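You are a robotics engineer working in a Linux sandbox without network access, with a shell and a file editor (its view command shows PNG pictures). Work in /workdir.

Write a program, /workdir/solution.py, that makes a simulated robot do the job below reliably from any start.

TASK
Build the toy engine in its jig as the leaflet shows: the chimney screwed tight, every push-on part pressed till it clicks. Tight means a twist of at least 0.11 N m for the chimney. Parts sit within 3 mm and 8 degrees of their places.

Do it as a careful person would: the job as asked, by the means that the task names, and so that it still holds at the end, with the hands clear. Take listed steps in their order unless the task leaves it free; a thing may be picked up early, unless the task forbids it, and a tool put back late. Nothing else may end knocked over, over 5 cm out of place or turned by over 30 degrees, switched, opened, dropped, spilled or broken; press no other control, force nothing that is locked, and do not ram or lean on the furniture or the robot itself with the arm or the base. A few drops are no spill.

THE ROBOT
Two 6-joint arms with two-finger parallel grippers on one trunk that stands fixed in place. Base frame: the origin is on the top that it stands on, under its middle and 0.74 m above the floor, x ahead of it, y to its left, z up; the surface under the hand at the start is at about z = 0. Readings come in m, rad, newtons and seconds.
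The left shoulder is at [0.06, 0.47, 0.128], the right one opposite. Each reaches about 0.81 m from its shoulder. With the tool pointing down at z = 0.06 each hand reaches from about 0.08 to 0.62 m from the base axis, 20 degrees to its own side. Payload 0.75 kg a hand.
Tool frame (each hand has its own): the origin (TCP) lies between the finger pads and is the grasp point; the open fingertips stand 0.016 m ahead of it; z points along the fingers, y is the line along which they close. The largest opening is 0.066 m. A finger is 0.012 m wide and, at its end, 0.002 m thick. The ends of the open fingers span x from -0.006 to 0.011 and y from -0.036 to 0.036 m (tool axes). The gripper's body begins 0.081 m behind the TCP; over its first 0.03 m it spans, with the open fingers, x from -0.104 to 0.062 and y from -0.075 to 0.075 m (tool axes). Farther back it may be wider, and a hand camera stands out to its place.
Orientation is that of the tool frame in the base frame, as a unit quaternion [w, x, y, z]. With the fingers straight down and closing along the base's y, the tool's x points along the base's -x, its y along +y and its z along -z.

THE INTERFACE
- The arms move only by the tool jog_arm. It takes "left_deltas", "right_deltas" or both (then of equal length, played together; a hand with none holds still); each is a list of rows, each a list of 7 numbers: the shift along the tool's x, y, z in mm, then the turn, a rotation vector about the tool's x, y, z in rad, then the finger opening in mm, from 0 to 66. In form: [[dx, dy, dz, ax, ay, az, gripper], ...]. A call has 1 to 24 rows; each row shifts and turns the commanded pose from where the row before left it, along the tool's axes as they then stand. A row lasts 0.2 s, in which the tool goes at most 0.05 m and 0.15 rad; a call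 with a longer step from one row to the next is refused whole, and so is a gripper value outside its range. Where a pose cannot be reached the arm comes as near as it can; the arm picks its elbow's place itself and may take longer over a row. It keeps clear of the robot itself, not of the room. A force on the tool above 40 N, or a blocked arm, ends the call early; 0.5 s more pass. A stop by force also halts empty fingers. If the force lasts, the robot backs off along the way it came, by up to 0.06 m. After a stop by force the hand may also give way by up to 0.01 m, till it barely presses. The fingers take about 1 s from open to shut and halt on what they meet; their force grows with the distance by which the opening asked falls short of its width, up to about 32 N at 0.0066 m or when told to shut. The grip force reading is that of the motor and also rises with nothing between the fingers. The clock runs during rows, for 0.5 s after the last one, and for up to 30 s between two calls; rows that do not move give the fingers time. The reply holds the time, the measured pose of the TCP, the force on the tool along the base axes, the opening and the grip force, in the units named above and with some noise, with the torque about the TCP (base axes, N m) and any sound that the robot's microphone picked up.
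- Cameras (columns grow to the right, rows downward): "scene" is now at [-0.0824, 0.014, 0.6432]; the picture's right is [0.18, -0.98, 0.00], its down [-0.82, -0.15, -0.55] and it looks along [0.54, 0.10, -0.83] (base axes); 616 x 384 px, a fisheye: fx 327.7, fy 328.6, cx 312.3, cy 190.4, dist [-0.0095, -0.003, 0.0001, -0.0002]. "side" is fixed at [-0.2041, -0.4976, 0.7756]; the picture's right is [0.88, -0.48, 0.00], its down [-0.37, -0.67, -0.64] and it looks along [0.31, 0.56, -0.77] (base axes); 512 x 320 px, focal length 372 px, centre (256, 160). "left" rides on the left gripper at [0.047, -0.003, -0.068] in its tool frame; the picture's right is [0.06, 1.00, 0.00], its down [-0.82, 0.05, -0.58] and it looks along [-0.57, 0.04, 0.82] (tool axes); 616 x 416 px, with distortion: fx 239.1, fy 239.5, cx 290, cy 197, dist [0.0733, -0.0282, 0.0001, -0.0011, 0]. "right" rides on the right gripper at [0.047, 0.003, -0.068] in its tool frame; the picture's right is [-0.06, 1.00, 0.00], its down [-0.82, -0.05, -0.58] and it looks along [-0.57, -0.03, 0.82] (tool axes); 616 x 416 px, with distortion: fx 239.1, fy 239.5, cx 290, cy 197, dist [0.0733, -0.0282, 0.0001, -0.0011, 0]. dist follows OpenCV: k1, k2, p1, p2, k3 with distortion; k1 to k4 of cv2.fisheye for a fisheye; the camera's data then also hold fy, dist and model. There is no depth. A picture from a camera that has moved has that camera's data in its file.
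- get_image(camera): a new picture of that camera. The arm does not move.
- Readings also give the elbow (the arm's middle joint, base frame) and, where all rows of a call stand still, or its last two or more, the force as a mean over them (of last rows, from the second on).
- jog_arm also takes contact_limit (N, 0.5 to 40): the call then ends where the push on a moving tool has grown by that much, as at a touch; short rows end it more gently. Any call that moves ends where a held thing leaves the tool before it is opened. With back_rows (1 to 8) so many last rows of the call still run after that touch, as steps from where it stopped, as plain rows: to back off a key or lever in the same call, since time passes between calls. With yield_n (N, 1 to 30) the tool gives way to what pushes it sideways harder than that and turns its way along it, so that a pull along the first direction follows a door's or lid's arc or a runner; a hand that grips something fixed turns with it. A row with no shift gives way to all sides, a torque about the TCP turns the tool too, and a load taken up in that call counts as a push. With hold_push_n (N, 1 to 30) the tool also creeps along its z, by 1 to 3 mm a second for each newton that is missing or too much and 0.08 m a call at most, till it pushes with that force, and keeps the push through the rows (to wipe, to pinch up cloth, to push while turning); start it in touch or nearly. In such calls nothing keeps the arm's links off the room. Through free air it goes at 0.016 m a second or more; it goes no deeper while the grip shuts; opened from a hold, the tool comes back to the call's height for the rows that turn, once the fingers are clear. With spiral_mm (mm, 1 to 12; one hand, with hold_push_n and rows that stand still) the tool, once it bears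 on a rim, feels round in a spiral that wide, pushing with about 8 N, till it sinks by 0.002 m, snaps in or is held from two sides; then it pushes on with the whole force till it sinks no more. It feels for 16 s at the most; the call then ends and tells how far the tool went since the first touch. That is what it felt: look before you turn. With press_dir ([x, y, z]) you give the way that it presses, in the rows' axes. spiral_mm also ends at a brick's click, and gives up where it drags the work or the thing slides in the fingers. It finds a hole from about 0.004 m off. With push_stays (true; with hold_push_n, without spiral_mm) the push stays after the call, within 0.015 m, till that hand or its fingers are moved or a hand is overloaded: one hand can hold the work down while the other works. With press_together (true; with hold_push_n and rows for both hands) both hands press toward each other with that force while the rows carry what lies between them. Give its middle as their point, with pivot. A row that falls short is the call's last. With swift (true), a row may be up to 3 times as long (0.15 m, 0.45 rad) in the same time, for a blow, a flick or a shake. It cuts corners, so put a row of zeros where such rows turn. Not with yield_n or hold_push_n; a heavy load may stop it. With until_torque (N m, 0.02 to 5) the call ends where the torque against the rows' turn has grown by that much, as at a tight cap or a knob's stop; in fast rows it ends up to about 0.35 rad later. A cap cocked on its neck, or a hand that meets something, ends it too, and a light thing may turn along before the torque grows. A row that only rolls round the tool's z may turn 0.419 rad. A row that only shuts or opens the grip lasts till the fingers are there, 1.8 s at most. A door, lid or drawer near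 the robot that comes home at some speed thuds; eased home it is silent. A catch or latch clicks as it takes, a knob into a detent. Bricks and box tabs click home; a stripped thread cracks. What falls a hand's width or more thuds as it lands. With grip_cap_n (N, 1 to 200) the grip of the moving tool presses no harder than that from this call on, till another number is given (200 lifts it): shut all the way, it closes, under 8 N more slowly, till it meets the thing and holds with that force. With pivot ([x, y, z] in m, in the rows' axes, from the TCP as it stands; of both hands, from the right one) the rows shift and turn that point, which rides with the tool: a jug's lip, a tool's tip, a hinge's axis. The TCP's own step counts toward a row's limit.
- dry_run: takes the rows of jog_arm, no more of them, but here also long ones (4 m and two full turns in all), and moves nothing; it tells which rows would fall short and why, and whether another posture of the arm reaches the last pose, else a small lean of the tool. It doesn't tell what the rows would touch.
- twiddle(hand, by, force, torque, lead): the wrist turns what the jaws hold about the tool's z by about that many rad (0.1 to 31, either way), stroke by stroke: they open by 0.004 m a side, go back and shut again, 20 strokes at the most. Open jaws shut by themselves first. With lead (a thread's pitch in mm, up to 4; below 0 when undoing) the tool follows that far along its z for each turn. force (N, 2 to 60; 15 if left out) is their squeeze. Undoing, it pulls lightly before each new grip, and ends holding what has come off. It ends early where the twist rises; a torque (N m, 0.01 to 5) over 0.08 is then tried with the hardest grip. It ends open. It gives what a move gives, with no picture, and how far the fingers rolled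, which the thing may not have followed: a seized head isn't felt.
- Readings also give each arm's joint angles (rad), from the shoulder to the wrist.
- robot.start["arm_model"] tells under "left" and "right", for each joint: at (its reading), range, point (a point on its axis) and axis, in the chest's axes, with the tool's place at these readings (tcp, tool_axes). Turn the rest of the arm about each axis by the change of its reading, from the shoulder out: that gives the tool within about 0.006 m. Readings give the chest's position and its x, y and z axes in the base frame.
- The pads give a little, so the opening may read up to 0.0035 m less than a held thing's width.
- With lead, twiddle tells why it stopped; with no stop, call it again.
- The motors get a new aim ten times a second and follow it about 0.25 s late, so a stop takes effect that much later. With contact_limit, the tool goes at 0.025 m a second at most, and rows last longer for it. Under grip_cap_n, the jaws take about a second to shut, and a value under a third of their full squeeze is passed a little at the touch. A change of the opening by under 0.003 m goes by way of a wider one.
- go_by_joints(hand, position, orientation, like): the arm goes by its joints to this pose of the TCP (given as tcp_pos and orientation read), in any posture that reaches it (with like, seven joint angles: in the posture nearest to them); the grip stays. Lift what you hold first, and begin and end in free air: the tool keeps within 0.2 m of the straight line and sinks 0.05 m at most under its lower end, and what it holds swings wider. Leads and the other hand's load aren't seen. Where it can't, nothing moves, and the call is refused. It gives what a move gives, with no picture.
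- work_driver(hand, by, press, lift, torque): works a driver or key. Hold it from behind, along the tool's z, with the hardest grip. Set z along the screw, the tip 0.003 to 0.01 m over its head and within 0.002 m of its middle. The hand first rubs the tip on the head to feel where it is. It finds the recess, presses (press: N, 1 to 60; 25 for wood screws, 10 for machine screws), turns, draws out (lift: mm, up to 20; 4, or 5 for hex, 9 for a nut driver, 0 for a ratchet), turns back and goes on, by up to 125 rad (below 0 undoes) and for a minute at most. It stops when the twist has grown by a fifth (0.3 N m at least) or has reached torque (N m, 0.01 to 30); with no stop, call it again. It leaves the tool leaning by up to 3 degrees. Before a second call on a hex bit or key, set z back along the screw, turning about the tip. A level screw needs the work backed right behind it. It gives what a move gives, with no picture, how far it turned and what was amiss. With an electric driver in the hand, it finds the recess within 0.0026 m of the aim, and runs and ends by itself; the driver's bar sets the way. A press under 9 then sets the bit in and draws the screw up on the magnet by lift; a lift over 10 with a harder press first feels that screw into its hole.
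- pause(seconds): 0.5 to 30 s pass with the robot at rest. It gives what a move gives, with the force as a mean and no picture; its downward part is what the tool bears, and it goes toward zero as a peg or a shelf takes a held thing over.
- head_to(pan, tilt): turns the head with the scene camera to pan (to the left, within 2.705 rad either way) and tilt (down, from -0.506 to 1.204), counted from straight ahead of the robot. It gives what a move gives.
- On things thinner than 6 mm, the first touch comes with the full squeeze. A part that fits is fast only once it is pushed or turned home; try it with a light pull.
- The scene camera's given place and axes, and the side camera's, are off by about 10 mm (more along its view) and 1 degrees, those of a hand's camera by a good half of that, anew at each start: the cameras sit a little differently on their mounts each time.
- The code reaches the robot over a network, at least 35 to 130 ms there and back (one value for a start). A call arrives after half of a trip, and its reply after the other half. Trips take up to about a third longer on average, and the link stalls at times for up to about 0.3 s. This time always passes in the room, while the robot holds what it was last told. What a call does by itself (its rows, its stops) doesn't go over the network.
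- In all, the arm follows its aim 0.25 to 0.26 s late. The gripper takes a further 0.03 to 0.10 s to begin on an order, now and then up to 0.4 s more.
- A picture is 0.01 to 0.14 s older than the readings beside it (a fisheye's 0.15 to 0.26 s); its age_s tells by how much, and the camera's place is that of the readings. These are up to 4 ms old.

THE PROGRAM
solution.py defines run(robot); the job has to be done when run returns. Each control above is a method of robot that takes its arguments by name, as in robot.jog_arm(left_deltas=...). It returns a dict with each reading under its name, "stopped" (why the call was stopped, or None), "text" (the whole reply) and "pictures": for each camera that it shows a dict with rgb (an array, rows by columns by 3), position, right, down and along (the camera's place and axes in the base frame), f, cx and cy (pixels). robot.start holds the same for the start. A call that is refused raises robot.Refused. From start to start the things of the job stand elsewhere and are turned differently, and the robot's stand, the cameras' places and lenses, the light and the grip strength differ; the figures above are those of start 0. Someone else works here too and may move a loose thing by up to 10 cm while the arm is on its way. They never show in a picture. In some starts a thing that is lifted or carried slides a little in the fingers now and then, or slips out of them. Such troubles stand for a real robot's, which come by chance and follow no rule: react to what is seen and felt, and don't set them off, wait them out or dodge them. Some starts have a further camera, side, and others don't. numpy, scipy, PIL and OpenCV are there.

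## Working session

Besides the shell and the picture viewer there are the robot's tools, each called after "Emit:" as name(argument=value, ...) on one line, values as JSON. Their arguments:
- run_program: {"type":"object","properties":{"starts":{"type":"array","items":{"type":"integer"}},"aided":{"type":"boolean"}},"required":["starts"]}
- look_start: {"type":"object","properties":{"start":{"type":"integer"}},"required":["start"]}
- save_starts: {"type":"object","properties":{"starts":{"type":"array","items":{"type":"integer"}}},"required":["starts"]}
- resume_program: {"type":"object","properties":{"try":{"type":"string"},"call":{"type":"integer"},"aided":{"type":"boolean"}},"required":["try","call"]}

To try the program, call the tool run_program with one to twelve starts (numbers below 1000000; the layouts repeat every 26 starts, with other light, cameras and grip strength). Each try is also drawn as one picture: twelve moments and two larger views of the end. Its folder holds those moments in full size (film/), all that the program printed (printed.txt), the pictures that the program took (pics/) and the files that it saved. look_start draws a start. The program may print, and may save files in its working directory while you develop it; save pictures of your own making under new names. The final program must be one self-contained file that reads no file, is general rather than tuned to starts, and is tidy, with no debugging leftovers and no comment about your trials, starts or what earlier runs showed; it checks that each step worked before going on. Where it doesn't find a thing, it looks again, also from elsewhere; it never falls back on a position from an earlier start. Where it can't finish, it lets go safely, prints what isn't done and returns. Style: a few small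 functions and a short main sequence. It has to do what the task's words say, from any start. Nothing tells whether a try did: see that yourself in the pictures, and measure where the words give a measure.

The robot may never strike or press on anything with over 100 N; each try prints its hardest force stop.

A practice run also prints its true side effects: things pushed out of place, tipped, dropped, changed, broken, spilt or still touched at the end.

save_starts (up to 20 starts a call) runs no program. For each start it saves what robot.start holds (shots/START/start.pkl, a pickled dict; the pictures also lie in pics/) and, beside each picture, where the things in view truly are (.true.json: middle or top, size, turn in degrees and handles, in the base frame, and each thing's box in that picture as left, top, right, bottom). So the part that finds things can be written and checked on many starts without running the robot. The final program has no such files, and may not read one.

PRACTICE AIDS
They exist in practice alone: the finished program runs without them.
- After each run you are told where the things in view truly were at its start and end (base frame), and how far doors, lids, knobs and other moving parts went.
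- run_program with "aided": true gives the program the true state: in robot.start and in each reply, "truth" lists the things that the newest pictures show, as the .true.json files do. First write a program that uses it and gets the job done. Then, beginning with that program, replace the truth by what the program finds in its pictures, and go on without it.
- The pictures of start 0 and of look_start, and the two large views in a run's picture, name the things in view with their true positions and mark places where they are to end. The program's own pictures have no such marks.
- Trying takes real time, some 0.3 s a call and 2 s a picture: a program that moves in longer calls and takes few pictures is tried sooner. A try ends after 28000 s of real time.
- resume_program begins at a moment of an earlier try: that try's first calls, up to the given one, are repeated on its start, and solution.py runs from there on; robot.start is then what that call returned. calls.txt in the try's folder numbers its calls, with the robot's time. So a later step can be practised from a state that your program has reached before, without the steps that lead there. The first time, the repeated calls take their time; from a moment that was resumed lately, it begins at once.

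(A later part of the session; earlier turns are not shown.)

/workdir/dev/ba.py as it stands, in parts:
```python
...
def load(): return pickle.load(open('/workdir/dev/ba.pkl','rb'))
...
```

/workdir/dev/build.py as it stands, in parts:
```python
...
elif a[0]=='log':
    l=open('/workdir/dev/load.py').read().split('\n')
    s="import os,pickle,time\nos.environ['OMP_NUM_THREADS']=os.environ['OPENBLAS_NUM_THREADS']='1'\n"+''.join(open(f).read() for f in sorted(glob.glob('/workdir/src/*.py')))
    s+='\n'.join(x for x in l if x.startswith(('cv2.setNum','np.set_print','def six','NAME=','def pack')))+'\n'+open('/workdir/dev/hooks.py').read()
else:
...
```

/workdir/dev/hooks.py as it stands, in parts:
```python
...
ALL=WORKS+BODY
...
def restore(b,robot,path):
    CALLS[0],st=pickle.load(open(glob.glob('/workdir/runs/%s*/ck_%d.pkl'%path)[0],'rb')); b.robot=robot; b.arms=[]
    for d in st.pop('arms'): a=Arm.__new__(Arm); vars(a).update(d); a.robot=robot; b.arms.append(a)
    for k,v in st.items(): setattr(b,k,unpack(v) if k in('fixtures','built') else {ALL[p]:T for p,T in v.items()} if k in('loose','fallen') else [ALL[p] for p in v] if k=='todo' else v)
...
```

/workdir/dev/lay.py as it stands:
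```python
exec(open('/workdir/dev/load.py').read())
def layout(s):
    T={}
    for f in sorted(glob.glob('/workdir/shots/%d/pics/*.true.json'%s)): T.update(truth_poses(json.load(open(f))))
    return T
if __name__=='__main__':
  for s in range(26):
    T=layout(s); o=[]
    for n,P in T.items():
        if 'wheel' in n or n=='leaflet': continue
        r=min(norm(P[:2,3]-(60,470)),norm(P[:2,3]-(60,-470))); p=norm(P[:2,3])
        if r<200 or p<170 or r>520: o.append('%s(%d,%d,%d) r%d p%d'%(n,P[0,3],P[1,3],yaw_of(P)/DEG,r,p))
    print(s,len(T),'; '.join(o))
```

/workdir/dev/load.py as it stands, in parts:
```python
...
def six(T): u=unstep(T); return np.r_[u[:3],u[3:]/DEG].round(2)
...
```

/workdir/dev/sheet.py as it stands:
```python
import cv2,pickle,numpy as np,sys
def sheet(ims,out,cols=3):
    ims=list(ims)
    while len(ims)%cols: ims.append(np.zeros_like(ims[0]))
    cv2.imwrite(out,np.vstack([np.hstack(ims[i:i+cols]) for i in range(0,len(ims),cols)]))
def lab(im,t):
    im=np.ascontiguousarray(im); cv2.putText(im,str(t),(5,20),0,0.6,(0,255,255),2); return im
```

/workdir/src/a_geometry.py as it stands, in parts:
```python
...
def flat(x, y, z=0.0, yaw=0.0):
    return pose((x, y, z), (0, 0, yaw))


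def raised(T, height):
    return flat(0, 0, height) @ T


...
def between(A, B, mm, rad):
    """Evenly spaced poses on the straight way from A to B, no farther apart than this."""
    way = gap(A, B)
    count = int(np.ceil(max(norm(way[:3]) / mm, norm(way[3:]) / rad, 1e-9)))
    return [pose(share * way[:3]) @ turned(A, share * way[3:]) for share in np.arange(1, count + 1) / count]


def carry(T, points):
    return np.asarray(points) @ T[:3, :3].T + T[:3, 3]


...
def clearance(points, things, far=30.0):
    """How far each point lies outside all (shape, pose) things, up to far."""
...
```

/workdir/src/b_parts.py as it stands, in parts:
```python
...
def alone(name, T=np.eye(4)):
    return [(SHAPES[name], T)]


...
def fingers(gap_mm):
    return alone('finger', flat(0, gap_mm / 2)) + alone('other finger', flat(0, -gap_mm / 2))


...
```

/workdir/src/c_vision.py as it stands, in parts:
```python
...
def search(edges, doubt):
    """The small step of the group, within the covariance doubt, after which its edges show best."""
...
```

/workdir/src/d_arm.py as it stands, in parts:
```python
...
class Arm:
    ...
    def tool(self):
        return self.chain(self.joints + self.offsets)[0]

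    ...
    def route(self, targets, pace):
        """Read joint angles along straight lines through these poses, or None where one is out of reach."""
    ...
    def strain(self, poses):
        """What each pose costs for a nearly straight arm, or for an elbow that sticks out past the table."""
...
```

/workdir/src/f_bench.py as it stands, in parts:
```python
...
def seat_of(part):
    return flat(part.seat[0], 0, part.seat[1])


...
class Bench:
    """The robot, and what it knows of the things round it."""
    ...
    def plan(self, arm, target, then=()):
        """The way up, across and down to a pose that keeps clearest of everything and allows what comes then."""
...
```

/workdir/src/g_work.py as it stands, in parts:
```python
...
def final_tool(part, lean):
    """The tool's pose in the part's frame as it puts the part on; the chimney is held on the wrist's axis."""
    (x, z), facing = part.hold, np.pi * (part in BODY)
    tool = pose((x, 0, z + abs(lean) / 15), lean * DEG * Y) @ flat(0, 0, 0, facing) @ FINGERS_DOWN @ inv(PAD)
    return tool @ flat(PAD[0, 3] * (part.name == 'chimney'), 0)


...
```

```bash
cd /workdir; cut -c1-200 runs/040_start3/log.txt
```

```text
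[188] grasp 24.96 True 55 [ -0.61 0. 20.05 9.42 0. 179.75] [ [163., 58., 142.] ,  [290., -51., 118.] ,  [ 297., -160., 95.] ,  [ 297., -160., 90.] ]
[190] explain 0.79 [( 0.85 ,  [-0., -1., 0., 0., 0., -1.]  , ( 0.31 ,  [ 2., -1., 0., 0., 0., -1.]  , ( 0.28 ,  [ -5., -9., 0., -0., -0., -92.]  ]
[190] see roof 0.92 175 [ 0.32 0.03 0.79 0.01 0.04 -0. ]
[194] see roof 0.92 175 [ 0.02 0.21 0.22 0.03 0.11 -0.05]
[196] gripped 53.7 [-0.899 0.264 -0.13 ]
[198] held [ 0.88 ] [0.17 0.06 0.06 0.15 0.49 0.08]
[199] way [ [ 296., -156., 150.] ,  [250., -49., 150.] ,  [204., 59., 150.] ,  [204., 59., 141.] ]
[202] held [ 0.79 ] [-0.04 -0.03 -0.03 0.06 0.28 0.08]
[202] engine 0.72 304 [0.266 0.24 0.425] [ 0.08 -0.2 0.48 0.14 0.03 -0.07]
[204] held [ 0.77 ] [-0.01 0.01 -0.02 0.01 0.01 -0.02]
[204] engine 0.77 221 [0.235 0.133 0.363] [-0.16 0.15 -0.41 0.04 -0.01 -0.05]
[208] held [ 0.77 ] [-0.01 0. 0. -0. 0.05 -0.01]
[208] engine 0.81 189 [0.224 0.114 0.323] [-0.06 0.09 -0.18 0.03 -0.02 0.04]
[213] release at [-0.509 0.151 6.467 0.088 0.061 -0.147]
[219] TRUE after release [('blue cab', [0.054, 0.098], 0 , ('cab roof', [0.093, 0.108], 0 , ('red footplate', [0.037, 0.106], 0 ]
[224] J [ -0.558 -2.744 -540.555]
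[225] tip 0 [0.445 0.388 3.645] [ 0.35 -0.67 1.24] [-0.03 -0.06 0.02] [ 0.702 17.002 -0.39 3.952 1.273 3.792]
[226] tip 1 [0.343 0.582 2.44 ] [-0.93 -4.71 0.58] [-0.04 0.01 0.01] [ 1.443 16.103 -0.082 2.827 1.696 4.534]
[227] tip 2 [0.242 0.481 2.34 ] [-0.76 -4.93 0.89] [-0.04 -0.02 -0.02] [ 1.225 17.19 0.329 2.827 1.703 4.316]
[228]  >> jog_arm ['heard: snap']
[228] tip 3 [0.14 0.676 1.04 ] [1.56 6.27 6.23] [-0.26 0.04 -0.01] [ 1.551 18.084 -2.913 2.829 5.543 4.724]
[229] tip 4 [0.14 0.676 1.04 ] [-1.01 -5.36 2.49] [ 0.17 -0.08 -0.02] [ 1.551 19.584 -2.913 2.829 5.543 4.724]
[230] tip 5 [0.14 0.576 1.041] [-0.95 -5.84 1.78] [ 0.21 -0.07 0.04] [ 1.369 21.193 -3.11 2.829 5.634 4.544]
[231] tip 6 [0.14 0.576 1.041] [ 0. -2.4 4.63] [ 0. -0.02 0.05] [ 1.369 22.693 -3.11 2.829 5.634 4.544]
[232] tip 7 [0.14 0.576 1.041] [0.53 1.25 6.66] [-0.18 -0.03 -0.02] [ 1.369 24.193 -3.11 2.829 5.634 4.544]
[233] tip 8 [-0.061 0.674 0.941] [0.66 3.39 8.99] [-0.24 -0.01 0.04] [ 1.476 24.528 -1.342 2.829 5.029 4.639]
[234] tip 9 [0.035 0.575 1.045] [ -2.22 -10.3 2.54] [ 0.19 -0.05 -0.01] [ 1.137 23.63 3.324 3.356 -0.009 4.232]
[235] tip 10 [-0.065 0.575 1.046] [-0.93 -6.09 4.9 ] [0.1 0.01 0. ] [ 1.1 24.592 4.294 3.356 -0.441 4.186]
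[236] tip 11 [-0.065 0.574 0.946] [-0.36 -3.14 7.53] [-0.12 0.04 -0.01] [ 1.1 26.104 3.939 3.356 -0.098 4.194]
[237] tip 12 [-0.267 0.573 0.947] [ 0.94 1.7 10.81] [-0.25 0.04 0.01] [ 1.026 26.528 5.884 3.355 -0.964 4.102]
[238] tip 13 [-0.364 0.471 0.844] [ 1.11 2.56 12.69] [-0.26 0.06 0.02] [ 1.004 30.654 0.804 2.828 4.268 4.149]
[239] tip 14 [-0.464 0.471 0.844] [ 0.97 2.73 12.62] [-0.29 0.04 0.01] [ 0.967 31.618 1.771 2.828 3.837 4.103]
[240] tip 15 [-0.464 0.471 0.844] [-1.29 -7.47 7.79] [ 0.2 -0.03 0.04] [ 0.967 33.118 1.771 2.828 3.837 4.103]
[241] tip 16 [-0.565 0.47 0.845] [-0.93 -5.39 9. ] [0.02 0.02 0.01] [ 0.93 34.081 2.739 2.828 3.406 4.057]
[242] tip 17 [-0.565 0.469 0.745] [-0.37 -2.19 11.11] [-0.14 0.03 -0.01] [ 0.93 35.593 2.385 2.828 3.749 4.064]
[243] tip 18 [-0.666 0.469 0.745] [ 0.37 0.55 13.32] [-0.28 0.1 0.01] [ 0.893 36.556 3.355 2.828 3.317 4.018]
[244] tip 19 [-0.868 0.567 0.752] [ 0.81 3.06 16.65] [-0.3 0.09 0.05] [ 0.585 38.714 2.182 3.955 5.52 0.932]
[245] tip 20 [-0.868 0.567 0.752] [ 1.11 2.86 16.58] [-0.29 0.05 -0.01] [ 0.585 40.182 2.24 3.954 5.466 3.761]
[246] tip 21 [-0.872 0.467 0.751] [ -1.17 -10.14 12.2 ] [ 0.1 -0.12 0. ] [ 0.624 36.919 10.835 3.353 -2.798 3.661]
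[247] tip 22 [-0.872 0.567 0.75 ] [-1.62 -9.05 13.52] [ 0.04 -0.14 0.03] [ 0.805 38.308 11.035 3.354 -2.891 3.84 ]
[248] tip 23 [-0.872 0.567 0.75 ] [-0.4 -6.31 14.73] [-0.12 -0.13 0.06] [ 0.807 39.842 10.975 3.348 -2.835 1.014]
[249] tip 24 [-1.073 0.466 0.852] [-0.08 -3.63 16.69] [-0.27 -0.09 0.03] [ 0.553 40.351 13.099 3.347 -3.963 0.736]
[250] tip 25 [-1.073 0.565 0.851] [-0.51 -2.75 17.74] [-0.26 -0.08 0.01] [ 0.733 41.741 13.299 3.347 -4.057 0.915]
[251]  >> jog_arm ['heard: pop']
[251] tip 26 [-1.472 0.561 0.749] [ 0.67 2.26 19.66] [-0.36 -0.06 0.02] [ 0.779 44.16 11.299 2.824 -0.197 1. ]
[255] TRUE after tip [('blue cab', [0.054, 0.098], 0 , ('cab roof', [0.092, 0.107], 0 , ('red footplate', [0.037, 0.106], 0 ]
[255] END real 113 cpu 8 sim 391 mem 184
```

```bash
cd /workdir; cat dev/mk.py; cat > /tmp/t.py <<'EOF'
exec(open('/workdir/dev/load.py').read())
import os; os.chdir('/tmp')
exec(open('/workdir/dev/hooks.py').read())
b=Bench.__new__(Bench); restore(b,None,('036_start102',416)); a=b.arms[0]
print(six(a.tool), a.elbow_room, a.strain([a.tool]))
target = flat(250, 440, 140, -90 * DEG) @ FINGERS_DOWN
print(a.strain([target]))
for h in (95,140,200):
    print(h,a.strain(between(raised(a.tool,h-a.tool[2,3]),raised(target,h-140),25,1)))
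a.allows=lambda t: print('route',a.route(t,120) is not None)
print(b.plan(a,target))
for part in WORKS+BODY:
    i=ALL.index(part); built=[x for p in ALL[:i] for x in alone(p.name,seat_of(p))]+alone('jig',flat(0,0,-BED))
    out=[]
    for lean in part.leans:
        pts=np.vstack([carry(T,s.points) for s,T in fingers(part.width)]); pts=pts[pts[:,2]>-40]
        out.append(round(clearance(carry(seat_of(part)@final_tool(part,lean),pts),built).min(),1))
    print(part.name,out)
EOF
python /tmp/t.py
```

```text
exec(open('/workdir/dev/lay.py').read().split("if __name__")[0])
class NoRobot:
    def __init__(s,k): s.start=pickle.load(open('/workdir/shots/%d/start.pkl'%k,'rb'))
    def dry_run(s,**k): return {'text':''}
def put(a,T): a.joints=a.route([T],100)[-1]; a.command=T; a.sag=0*a.sag
def bench_for(k):
    b=Bench(NoRobot(k)); T=layout(k); G=T['geared wheelset']; rack=flat(*G[:2,3],0,yaw_of(G)); b.jig=rack@flat(240,25); b.engine=raised(b.jig,BED)
    b.fixtures+=alone('jig',b.jig)+alone('rack',rack)+(alone('leaflet',T['leaflet']) if 'leaflet' in T else [])
    b.table=ConvexHull(carry(b.jig,[(x,y,0) for x in (-620,900) for y in (-215,470)])[:,:2]).equations
    for p in WORKS+BODY: b.loose[p]=rack@flat(SLOTS[p],0,RACK) if p in SLOTS else T[p.name]
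    for a in b.arms:
        a.elbow_room=max(carry(b.jig,[(-620,0,0),(900,0,0)])[:,1]*a.outward)-470-85
        put(a,flat(250,440*a.outward,140,-90*DEG*a.outward)@FINGERS_DOWN)
        def go(*t,a=a,**k):
            w=a.route(t,35)
            if w is None: raise Trouble('oor')
            a.joints=w[-1]; a.command=t[-1]
        a.go=go; a.send=lambda *x,**k: True; a.look=lambda: None
    return b
[ 110.79  -37.94  109.74 -122.26 -122.49  -10.15] 25.112009399879923 [0.]
[25.23]
95 [ 0.    0.    0.    0.    0.    0.    0.    0.    0.    0.    0.    1.61 18.69 46.85   inf   inf   inf   inf 44.18 19.73]
140 [ 0.    0.    0.    0.    0.    0.    0.    0.    0.    0.    1.44 21.22   inf   inf   inf   inf   inf   inf   inf 25.23]
200 [ 0.    0.    0.    0.    0.    0.    0.    0.    0.    0.   12.86 47.78   inf   inf   inf   inf   inf   inf   inf 28.43]
None
chassis [np.float64(4.0), np.float64(3.8), np.float64(3.6), np.float64(3.5), np.float64(3.8)]
geared wheelset [np.float64(8.6)]
wheelset [np.float64(8.6)]
wheelset [np.float64(8.6)]
motor [np.float64(2.6), np.float64(2.3)]
weight [np.float64(2.6), np.float64(2.3)]
cell [np.float64(4.5), np.float64(4.8), np.float64(4.5)]
footplate [np.float64(6.8), np.float64(6.7), np.float64(6.6), np.float64(6.7)]
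boiler [np.float64(14.6), np.float64(14.7)]
chimney [np.float64(7.2)]
dome [np.float64(2.5)]
headlamp [np.float64(2.6)]
bunker [np.float64(4.7), np.float64(4.7)]
cab [np.float64(11.5), np.float64(10.0)]
roof [np.float64(2.6), np.float64(2.6)]
```

```bash
cd /workdir; for s in 80 91 84; do echo == $s; awk '/CHECKPOINT before chimney/{p=1} /CHECKPOINT before dome/{p=0} p' runs/036_start$s/log.txt | grep -E "held|entry|down|push|heard|relaxed|SEAT|TROUBLE|gripped|stroke|\] \[" | cut -c1-150; done
```

```text
== 80
[433] grasp 24.95 True 20 [ 0. -0. 24. 0. -0. 180.] [ [165., -30., 140.] ,  [178., -98., 130.] ,  [ 310., -167., 120.] ,  [ 310., -167., 94.] ]
[441] gripped 18.4 [-0.36 -0.41 0.3 ]
[443] held [ 0.64 ] [ 0.76 0.35 0.67 -0.1 -0.76 -0.02]
[447] held [ 0.71 ] [ 0.21 0.08 0.11 0.03 -0.26 -0. ]
[447] engine 0.67 183 [0.17 0.32 0.79] [ 0.34 -0.33 -0.85 0.05 0.04 0.02]
[450] held [ 0.69 ] [ 0.03 -0. 0.02 0.02 -0.02 -0. ]
[450] engine 0.68 205 [0.16 0.24 0.47] [-0.12 -0.11 0.01 0.02 0.02 0.02]
[453] held [ 0.67 ] [ 0.02 0.01 0.01 0.02 -0.04 -0. ]
[453] engine 0.68 219 [0.13 0.22 0.43] [-0.15 0.05 0.17 0.07 0.03 0.05]
[456] entry [-0.44 -0.25 11.87 0.12 0.11 0.15]
[457] down 8.5 [-0.76 -0.2 11.64 0.04 0.19 0.15]
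[458] down 6 [-1.01 -0.17 11.65 0.12 0.27 0.15]
[459] push 4 [-1.13 -0.32 11.63 0.04 0.35 0.08] [-0.18, -1.25, 9.91]
[460] push 8 [-0.76 -0.5 11.44 0.04 0.19 0.15] [0.11, -0.19, 14.17]
[462] held [ 0.68 ] [ 0.14 -0.01 0.06 0.01 -0.28 -0. ]
[462] engine 0.68 216 [0.14 0.22 0.53] [ 0.07 -0.11 0.2 0.08 -0.01 0.03]
[462] relaxed [-0.57 -0.39 11.7 -0.04 -0.08 0.12] False
[469] held [ 0.67 ] [ 0.03 -0. 0.02 0. -0.05 0. ]
[469] engine 0.64 191 [0.15 0.23 0.46] [-0.08 -0.27 -0.06 -0.01 0.01 0.05]
[471] entry [-0.02 -0.15 12.39 0.06 -0.06 -0.01]
[472] down 8.5 [-0.21 0.16 6.69 0.05 -0.06 0.04]
[473] down 6 [-0.11 0.05 5.59 0.05 -0.06 0.05]
[474] push 4 [ 0.03 0.13 5.28 0.05 0.1 -0.02] [1.08, 2.75, 9.52]
[475] push 8 [ 0.12 0.54 5.07 0.13 0.34 -0.01] [1.4, 4.51, 17.67]
[477] held [ 0.67 ] [-0.09 0.05 -0.15 -0.05 -0.58 -0. ]
[477] engine 0.72 222 [0.13 0.21 0.5 ] [ 0.18 0.44 -0. 0.05 -0.01 -0.02]
[477] relaxed [ 0.27 0.15 5.22 0.02 -0.23 0.01] False
[483] stroke 0 True 18.0 [ 0.57 -0.68 -1.97] 0.04
[492] stroke 1 True 18.5 [-0.49 -1.75 0.06] 0.03
[500] stroke 2 True 18.2 [ 0.79 -0.87 -1.23] 0.02
[509] stroke 3 True 18.0 [ 0.79 -0.77 -1.03] 0.02
[516] stroke 4 True 18.2 [ 0.59 -0.75 -2.21] 0.01
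[522] stroke 5 True 18.7 [ 0.68 -0.58 0.53] 0.03
[532] stroke 6 True 18.3 [-0.4 -0.84 -1.71] 0.03
[539] stroke 7 True 18.3 [ 1.08 -0.95 0.1 ] 0.01
[545] stroke 8 True 18.4 [ 0.95 -1.39 -0.27] 0.04
[551] stroke 9 True 18.2 [ 1.64 -0.87 -1.63] 0.01
[557] stroke 10 True 18.6 [ 0.46 -0.78 0.53] 0.01
[563] stroke 11 True 18.9 [ 0.89 -0.87 0.28] 0.04
[569] stroke 12 False 18.8 [0.47 0.26 0.38] -0.11
[577] [0. 0. 0.11 0.19 0.23 0.2 0.25 0.2 0.26 0.25]
[583] engine 0.72 239 [0.22 0.15 0.72] [ 0.57 0.94 -0.07 0.08 0. -0.08]
[583] SEAT chimney 0.81 [ 0.17 1.27 0.02 -0.51 0.15 0. ]
== 91
[455] grasp 24.95 True 20 [ 0. -0. 24. 0. -0. 180.] [ [163., -26., 150.] ,  [215., -56., 150.] ,  [266., -87., 150.] ,  [266., -87., 94.] ]
[463] gripped 18.5 [-0.18 -0.14 0.37]
[465] held [ 0.57 ,  0.68 ] [ 1.52 0.21 2.86 -0.1 -0.99 -0.01]
[469] held [ 0.68 ] [-0.08 0.06 -0.14 -0.06 -0.08 -0. ]
[469] engine 0.68 202 [0.21 0.26 0.69] [ 0.78 -0.66 0.01 0.02 -0.02 0.04]
[471] held [ 0.63 ] [ 0.06 0.02 0.03 -0.02 -0.05 -0. ]
[471] engine 0.65 216 [0.16 0.25 0.52] [-0.4 0.12 -0.13 0.07 0.1 0.06]
[475] held [ 0.63 ] [ 0.04 -0.01 0.03 -0.02 -0.04 -0. ]
[475] engine 0.67 211 [0.14 0.25 0.37] [-0.24 0.07 0.07 0.03 0.06 0.04]
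[478] entry [ 0.12 0.42 11.26 -0.13 0.04 -0.35]
[479] down 8.5 [-0.47 0.65 11.08 -0.05 0.28 -0.19]
[480] down 6 [-1.5 0.65 10.9 -0.04 0.6 -0.02]
[481] push 4 [-1.83 0.57 10.91 0.04 0.68 -0.02] [1.11, 3.93, 11.25]
[482] push 8 [-1.83 0.57 10.81 0.04 0.68 -0.02] [0.29, -1.28, 12.77]
[484] held [ 0.63 ] [-0.12 0.02 -0.31 -0.05 -0.65 -0. ]
[484] engine 0.72 210 [0.16 0.22 0.42] [ 0.09 0.06 -0.16 0.06 -0.04 0.01]
[484] relaxed [-2.86 0.55 10.95 0.09 0.24 -0.2 ] False
[489] held [ 0.64 ] [-0.02 -0.01 -0.05 -0.05 -0.08 0. ]
[489] engine 0.71 214 [0.16 0.22 0.39] [-0.19 -0.1 0.25 0.02 0.04 0.02]
[491] entry [ 0.05 0.27 10.39 0.02 0.11 -0.05]
[492] down 8.5 [ 0.37 0.13 8.47 -0.06 0.03 -0.04]
[493] down 6 [ 0.56 0.12 5.87 -0.06 0.03 -0.04]
[494] push 4 [ 0.64 0.06 4.38 0.1 0.03 -0.03] [0.85, 5.1, 8.1]
[495] push 8 [ 0.63 0.19 4.37 -0.14 0.11 -0.03] [0.44, 1.26, 12.98]
[497] held [ 0.65 ] [ 0.01 -0. -0.09 -0.02 -0.29 -0. ]
[497] engine 0.72 231 [0.14 0.2 0.45] [ 0.23 0.03 -0.31 0.06 0.03 0. ]
[497] relaxed [ 0.27 0.13 4.82 -0.21 -0.21 -0.04] False
[505] stroke 0 True 18.4 [ 0.61 -0.59 -0.72] 0.03
[511] stroke 1 True 19.1 [ 0.6 -0.39 0.81] 0.03
[518] stroke 2 True 18.6 [ 0.11 -0.01 -0.01] 0.07
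[526] stroke 3 True 18.7 [ 0.3 -0.19 0.2 ] 0.04
[532] stroke 4 True 18.6 [-0.19 -0.21 -0.62] 0.03
[538] stroke 5 True 19.2 [ 0.41 -0.39 0.82] 0.05
[544] stroke 6 True 19.0 [-0.48 -0.41 0.27] 0.01
[553] stroke 7 True 18.6 [ 0.9 -0.57 -0.8 ] 0.06
[562] stroke 8 True 18.6 [-1.69 -0.92 -0.15] 0.06
[569] stroke 9 True 18.5 [ 0.12 -1.18 -0.82] 0.04
[576] stroke 10 True 18.4 [ 0.2 -0.57 -1.23] 0.0
[582] stroke 11 True 18.9 [-0.6 -0.39 0.09] 0.05
[588] stroke 12 False 19.2 [-0.11 0.01 0.09] -0.09
[593] [0. 0. 0.16 0.21 0.21 0.23 0.22]
[599] engine 0.78 245 [0.17 0.15 0.55] [ 0.04 0.6 0.2 0.05 0.02 -0.09]
[599] SEAT chimney 0.81 [-0.26 0.55 -0.42 -0.25 0.02 0.02]
== 84
[474] grasp 24.95 True 20 [ 0. -0. 24. 0. -0. 180.] [ [165., -28., 150.] ,  [200., -91., 150.] ,  [ 234., -155., 150.] ,  [ 234., -155., 94.] ]
[482] gripped 18.5 [ 0.18 -0.88 -0.41]
[484] held [ 0.61 ] [ 0.65 0.06 0.91 0. -1.31 -0. ]
[488] held [ 0.61 ] [ 0.03 0.05 -0.04 0.02 -0.17 -0. ]
[488] engine 0.6 190 [0.25 0.3 0.56] [ 0.43 -0.08 -0.65 0.03 0.02 0.07]
[490] held [ 0.56 ,  0.56 ] [-0.03 0.01 -0. 0.01 0.03 -0. ]
[490] engine 0.65 209 [0.2 0.25 0.42] [-0.47 0.17 -0.03 0.05 0.08 -0. ]
[493] held [ 0.6 ,  0.59 ] [-0.01 -0. 0.01 0. 0.04 -0. ]
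[493] engine 0.61 202 [0.2 0.24 0.42] [ 0.04 -0.26 0.03 -0.01 0.01 0.05]
[495] entry [ 0.26 -0.39 11.25 0.03 0.11 -0.01]
[496] down 8.5 [ 0.01 0.02 8.77 0.11 0.04 -0.08]
[497] down 6 [-0.29 -0.04 6.45 0.02 0.11 -0.06]
[498] push 4 [ 0.14 -0.11 4.87 0.1 0.04 -0.04] [-0.61, 1.1, 5.65]
[499] push 8 [ 0.18 -0.04 4.66 0.02 -0.05 -0.05] [-1.22, -2.82, 11.97]
[501] held [ 0.6 ] [-0.12 0.03 -0.29 -0.02 -0.44 -0. ]
[501] engine 0.57 214 [0.21 0.24 0.44] [ 0.2 -0.05 -0.13 0.01 0.03 0.06]
[501] relaxed [-0.27 -0.01 4.93 -0.01 -0.52 -0.11] False
[507] stroke 0 True 18.4 [ 0.99 -1.04 -2.22] 0.0
[514] stroke 1 True 18.1 [-0.91 -1.03 -2.8 ] 0.04
[522] stroke 2 True 18.7 [-0.21 -1.21 0.09] 0.04
[529] stroke 3 True 18.2 [ 1.6 -0.73 -1. ] 0.0
[539] stroke 4 True 18.6 [ 0.87 -0.94 -0.43] 0.02
[546] stroke 5 True 18.5 [ 0.47 -0.64 -0.63] 0.04
[553] stroke 6 True 18.8 [ 2.06 -0.66 0.64] 0.02
[559] stroke 7 True 19.1 [ 1.26 -0.64 0.37] 0.02
[568] stroke 8 True 18.7 [ 0.57 -0.24 -0.63] 0.02
[576] stroke 9 True 18.5 [ 0.76 -0.68 -1.06] 0.01
[584] stroke 10 True 19.0 [ 0.56 -0.64 -0.01] -0.01
[590] stroke 11 True 19.0 [ 1.16 -0.74 0.19] 0.0
[596] stroke 12 False 18.5 [ 0.25 -0.22 -0.49] -0.09
[602] [0. 0. 0.11 0.19 0.18 0.2 0.22 0.28]
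[608] engine 0.66 225 [0.25 0.14 0.64] [ 0.34 0.16 0.05 0.02 -0.04 -0.1 ]
[608] SEAT chimney 0.74 [-0.67 0.62 -0.79 -0.41 -0.45 -0.01]
```

```bash
cd /workdir; python - <<'EOF'
import glob,re,collections
Q=collections.defaultdict(list)
for f in sorted(glob.glob('runs/03[4-6]*/log.txt')):
    part=None
    for l in open(f):
        m=re.search(r'CHECKPOINT before (.*) real',l)
        if m: part=m[1]
        m=re.search(r'\] held \[([^\]]*)\]',l)
        if m: Q[part,'held'].append(max(map(float,m[1].replace(',',' ').split())))
        m=re.search(r'\] see [a-z ]+ ([\d.]+)',l)
        if m: Q[part,'see'].append(float(m[1]))
        m=re.search(r'\] SEAT [a-z ]+ ([\d.]+)',l)
        if m: Q[part,'seat'].append(float(m[1]))
        m=re.search(r'\] engine ([\d.]+)',l)
        if m: Q[part,'engine'].append(float(m[1]))
for k in sorted(Q,key=lambda k:(k[1],k[0])): v=sorted(Q[k]); print(k,len(v),v[:6],v[len(v)//2])
EOF
```

```text
Traceback (most recent call last):
  File "<stdin>", line 16, in <module>
TypeError: '<' not supported between instances of 'NoneType' and 'str'
```

```bash
cd /workdir; cat > dev/qual.py <<'EOF'
import glob,re,collections,sys
Q=collections.defaultdict(list)
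for f in sorted(glob.glob('runs/%s*/log.txt'%sys.argv[1])):
    part='-'
    for l in open(f):
        m=re.search(r'CHECKPOINT before (.*) real',l)
        if m: part=m[1]
        m=re.search(r'\] held \[([^\]]*)\]',l)
        if m: Q[part,'held'].append(max(map(float,m[1].replace(',',' ').split())))
        m=re.search(r'\] see [a-z ]+ ([\d.]+)',l)
        if m: Q[part,'see'].append(float(m[1]))
        m=re.search(r'\] SEAT [a-z ]+ ([\d.]+)',l)
        if m: Q[part,'seat'].append(float(m[1]))
        m=re.search(r'\] engine ([\d.]+)',l)
        if m: Q[part,'engine'].append(float(m[1]))
for k in sorted(Q,key=lambda k:(k[1],k[0])): v=sorted(Q[k]); print(k,len(v),v[:6],v[len(v)//2])
EOF
python dev/qual.py '03[3-6]'
```

```text
('boiler', 'engine') 70 [0.48, 0.51, 0.56, 0.6, 0.6, 0.62] 0.75
('bunker', 'engine') 32 [0.6, 0.65, 0.66, 0.67, 0.68, 0.69] 0.78
('cab', 'engine') 30 [0.49, 0.59, 0.63, 0.64, 0.65, 0.66] 0.72
('cell', 'engine') 80 [0.42, 0.42, 0.43, 0.43, 0.44, 0.44] 0.54
('chassis', 'engine') 90 [0.64, 0.7, 0.72, 0.73, 0.74, 0.75] 0.84
('chimney', 'engine') 51 [0.57, 0.6, 0.61, 0.61, 0.64, 0.65] 0.72
('dome', 'engine') 30 [0.61, 0.64, 0.64, 0.67, 0.69, 0.72] 0.77
('footplate', 'engine') 83 [0.0, 0.0, 0.0, 0.0, 0.0, 0.0] 0.0
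('geared wheelset', 'engine') 85 [0.49, 0.5, 0.52, 0.54, 0.56, 0.56] 0.67
('headlamp', 'engine') 44 [0.47, 0.49, 0.49, 0.5, 0.52, 0.53] 0.61
('motor', 'engine') 85 [0.5, 0.51, 0.53, 0.53, 0.53, 0.54] 0.63
('roof', 'engine') 30 [0.48, 0.5, 0.51, 0.51, 0.56, 0.57] 0.65
('weight', 'engine') 90 [0.4, 0.44, 0.45, 0.46, 0.47, 0.48] 0.58
('wheelset', 'engine') 170 [0.42, 0.44, 0.44, 0.45, 0.45, 0.47] 0.59
('-', 'held') 77 [0.4, 0.46, 0.48, 0.49, 0.49, 0.49] 0.66
('boiler', 'held') 71 [0.48, 0.5, 0.51, 0.51, 0.51, 0.51] 0.64
('bunker', 'held') 32 [0.65, 0.68, 0.68, 0.68, 0.69, 0.77] 0.81
('cab', 'held') 32 [0.6, 0.63, 0.65, 0.66, 0.66, 0.66] 0.76
('cell', 'held') 84 [0.56, 0.58, 0.59, 0.6, 0.6, 0.61] 0.72
('chassis', 'held') 97 [0.32, 0.38, 0.38, 0.4, 0.42, 0.43] 0.59
('chimney', 'held') 57 [0.56, 0.56, 0.6, 0.6, 0.6, 0.61] 0.71
('dome', 'held') 30 [0.57, 0.65, 0.65, 0.68, 0.68, 0.68] 0.76
('footplate', 'held') 83 [0.66, 0.66, 0.67, 0.68, 0.69, 0.69] 0.77
('geared wheelset', 'held') 85 [0.35, 0.48, 0.52, 0.52, 0.54, 0.54] 0.66
('headlamp', 'held') 48 [0.45, 0.52, 0.55, 0.57, 0.58, 0.59] 0.7
('motor', 'held') 85 [0.45, 0.47, 0.49, 0.5, 0.51, 0.51] 0.6
('roof', 'held') 30 [0.52, 0.58, 0.61, 0.62, 0.63, 0.63] 0.78
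('weight', 'held') 92 [0.16, 0.29, 0.33, 0.4, 0.41, 0.42] 0.59
('wheelset', 'held') 170 [0.54, 0.56, 0.56, 0.6, 0.61, 0.61] 0.71
('boiler', 'seat') 13 [0.62, 0.69, 0.69, 0.69, 0.71, 0.71] 0.72
('bunker', 'seat') 6 [0.71, 0.82, 0.82, 0.83, 0.85, 0.86] 0.83
('cab', 'seat') 6 [0.6, 0.69, 0.73, 0.73, 0.74, 0.74] 0.73
('cell', 'seat') 16 [0.66, 0.66, 0.67, 0.68, 0.72, 0.72] 0.74
('chassis', 'seat') 18 [0.5, 0.51, 0.52, 0.55, 0.56, 0.57] 0.61
('chimney', 'seat') 6 [0.74, 0.81, 0.81, 0.83, 0.86, 0.86] 0.83
('dome', 'seat') 6 [0.65, 0.69, 0.74, 0.78, 0.79, 0.8] 0.78
('footplate', 'seat') 15 [0.72, 0.74, 0.75, 0.77, 0.77, 0.77] 0.78
('geared wheelset', 'seat') 17 [0.74, 0.76, 0.76, 0.76, 0.77, 0.78] 0.79
('headlamp', 'seat') 6 [0.64, 0.66, 0.7, 0.72, 0.73, 0.74] 0.72
('motor', 'seat') 17 [0.6, 0.61, 0.62, 0.64, 0.66, 0.66] 0.68
('roof', 'seat') 6 [0.7, 0.72, 0.76, 0.79, 0.81, 0.85] 0.79
('weight', 'seat') 16 [0.65, 0.66, 0.68, 0.68, 0.69, 0.7] 0.71
('wheelset', 'seat') 34 [0.7, 0.7, 0.71, 0.72, 0.72, 0.72] 0.75
('-', 'see') 164 [0.35, 0.41, 0.41, 0.42, 0.44, 0.48] 0.68
('boiler', 'see') 31 [0.56, 0.57, 0.57, 0.58, 0.63, 0.63] 0.68
('bunker', 'see') 12 [0.63, 0.69, 0.74, 0.76, 0.78, 0.78] 0.79
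('cab', 'see') 14 [0.43, 0.45, 0.49, 0.57, 0.59, 0.61] 0.61
('cell', 'see') 37 [0.53, 0.54, 0.58, 0.58, 0.58, 0.6] 0.67
('chassis', 'see') 49 [0.22, 0.45, 0.49, 0.5, 0.5, 0.5] 0.7
('chimney', 'see') 26 [0.0, 0.63, 0.63, 0.64, 0.65, 0.7] 0.83
('dome', 'see') 12 [0.7, 0.71, 0.72, 0.75, 0.75, 0.75] 0.76
('footplate', 'see') 30 [0.68, 0.68, 0.73, 0.73, 0.74, 0.74] 0.77
('geared wheelset', 'see') 41 [0.08, 0.09, 0.1, 0.1, 0.11, 0.11] 0.55
('headlamp', 'see') 23 [0.33, 0.61, 0.64, 0.65, 0.66, 0.67] 0.71
('motor', 'see') 34 [0.52, 0.53, 0.53, 0.53, 0.53, 0.54] 0.63
('roof', 'see') 14 [0.0, 0.84, 0.87, 0.91, 0.91, 0.92] 0.92
('weight', 'see') 66 [0.31, 0.31, 0.32, 0.32, 0.34, 0.34] 0.52
('wheelset', 'see') 68 [0.55, 0.58, 0.58, 0.58, 0.59, 0.59] 0.65
```

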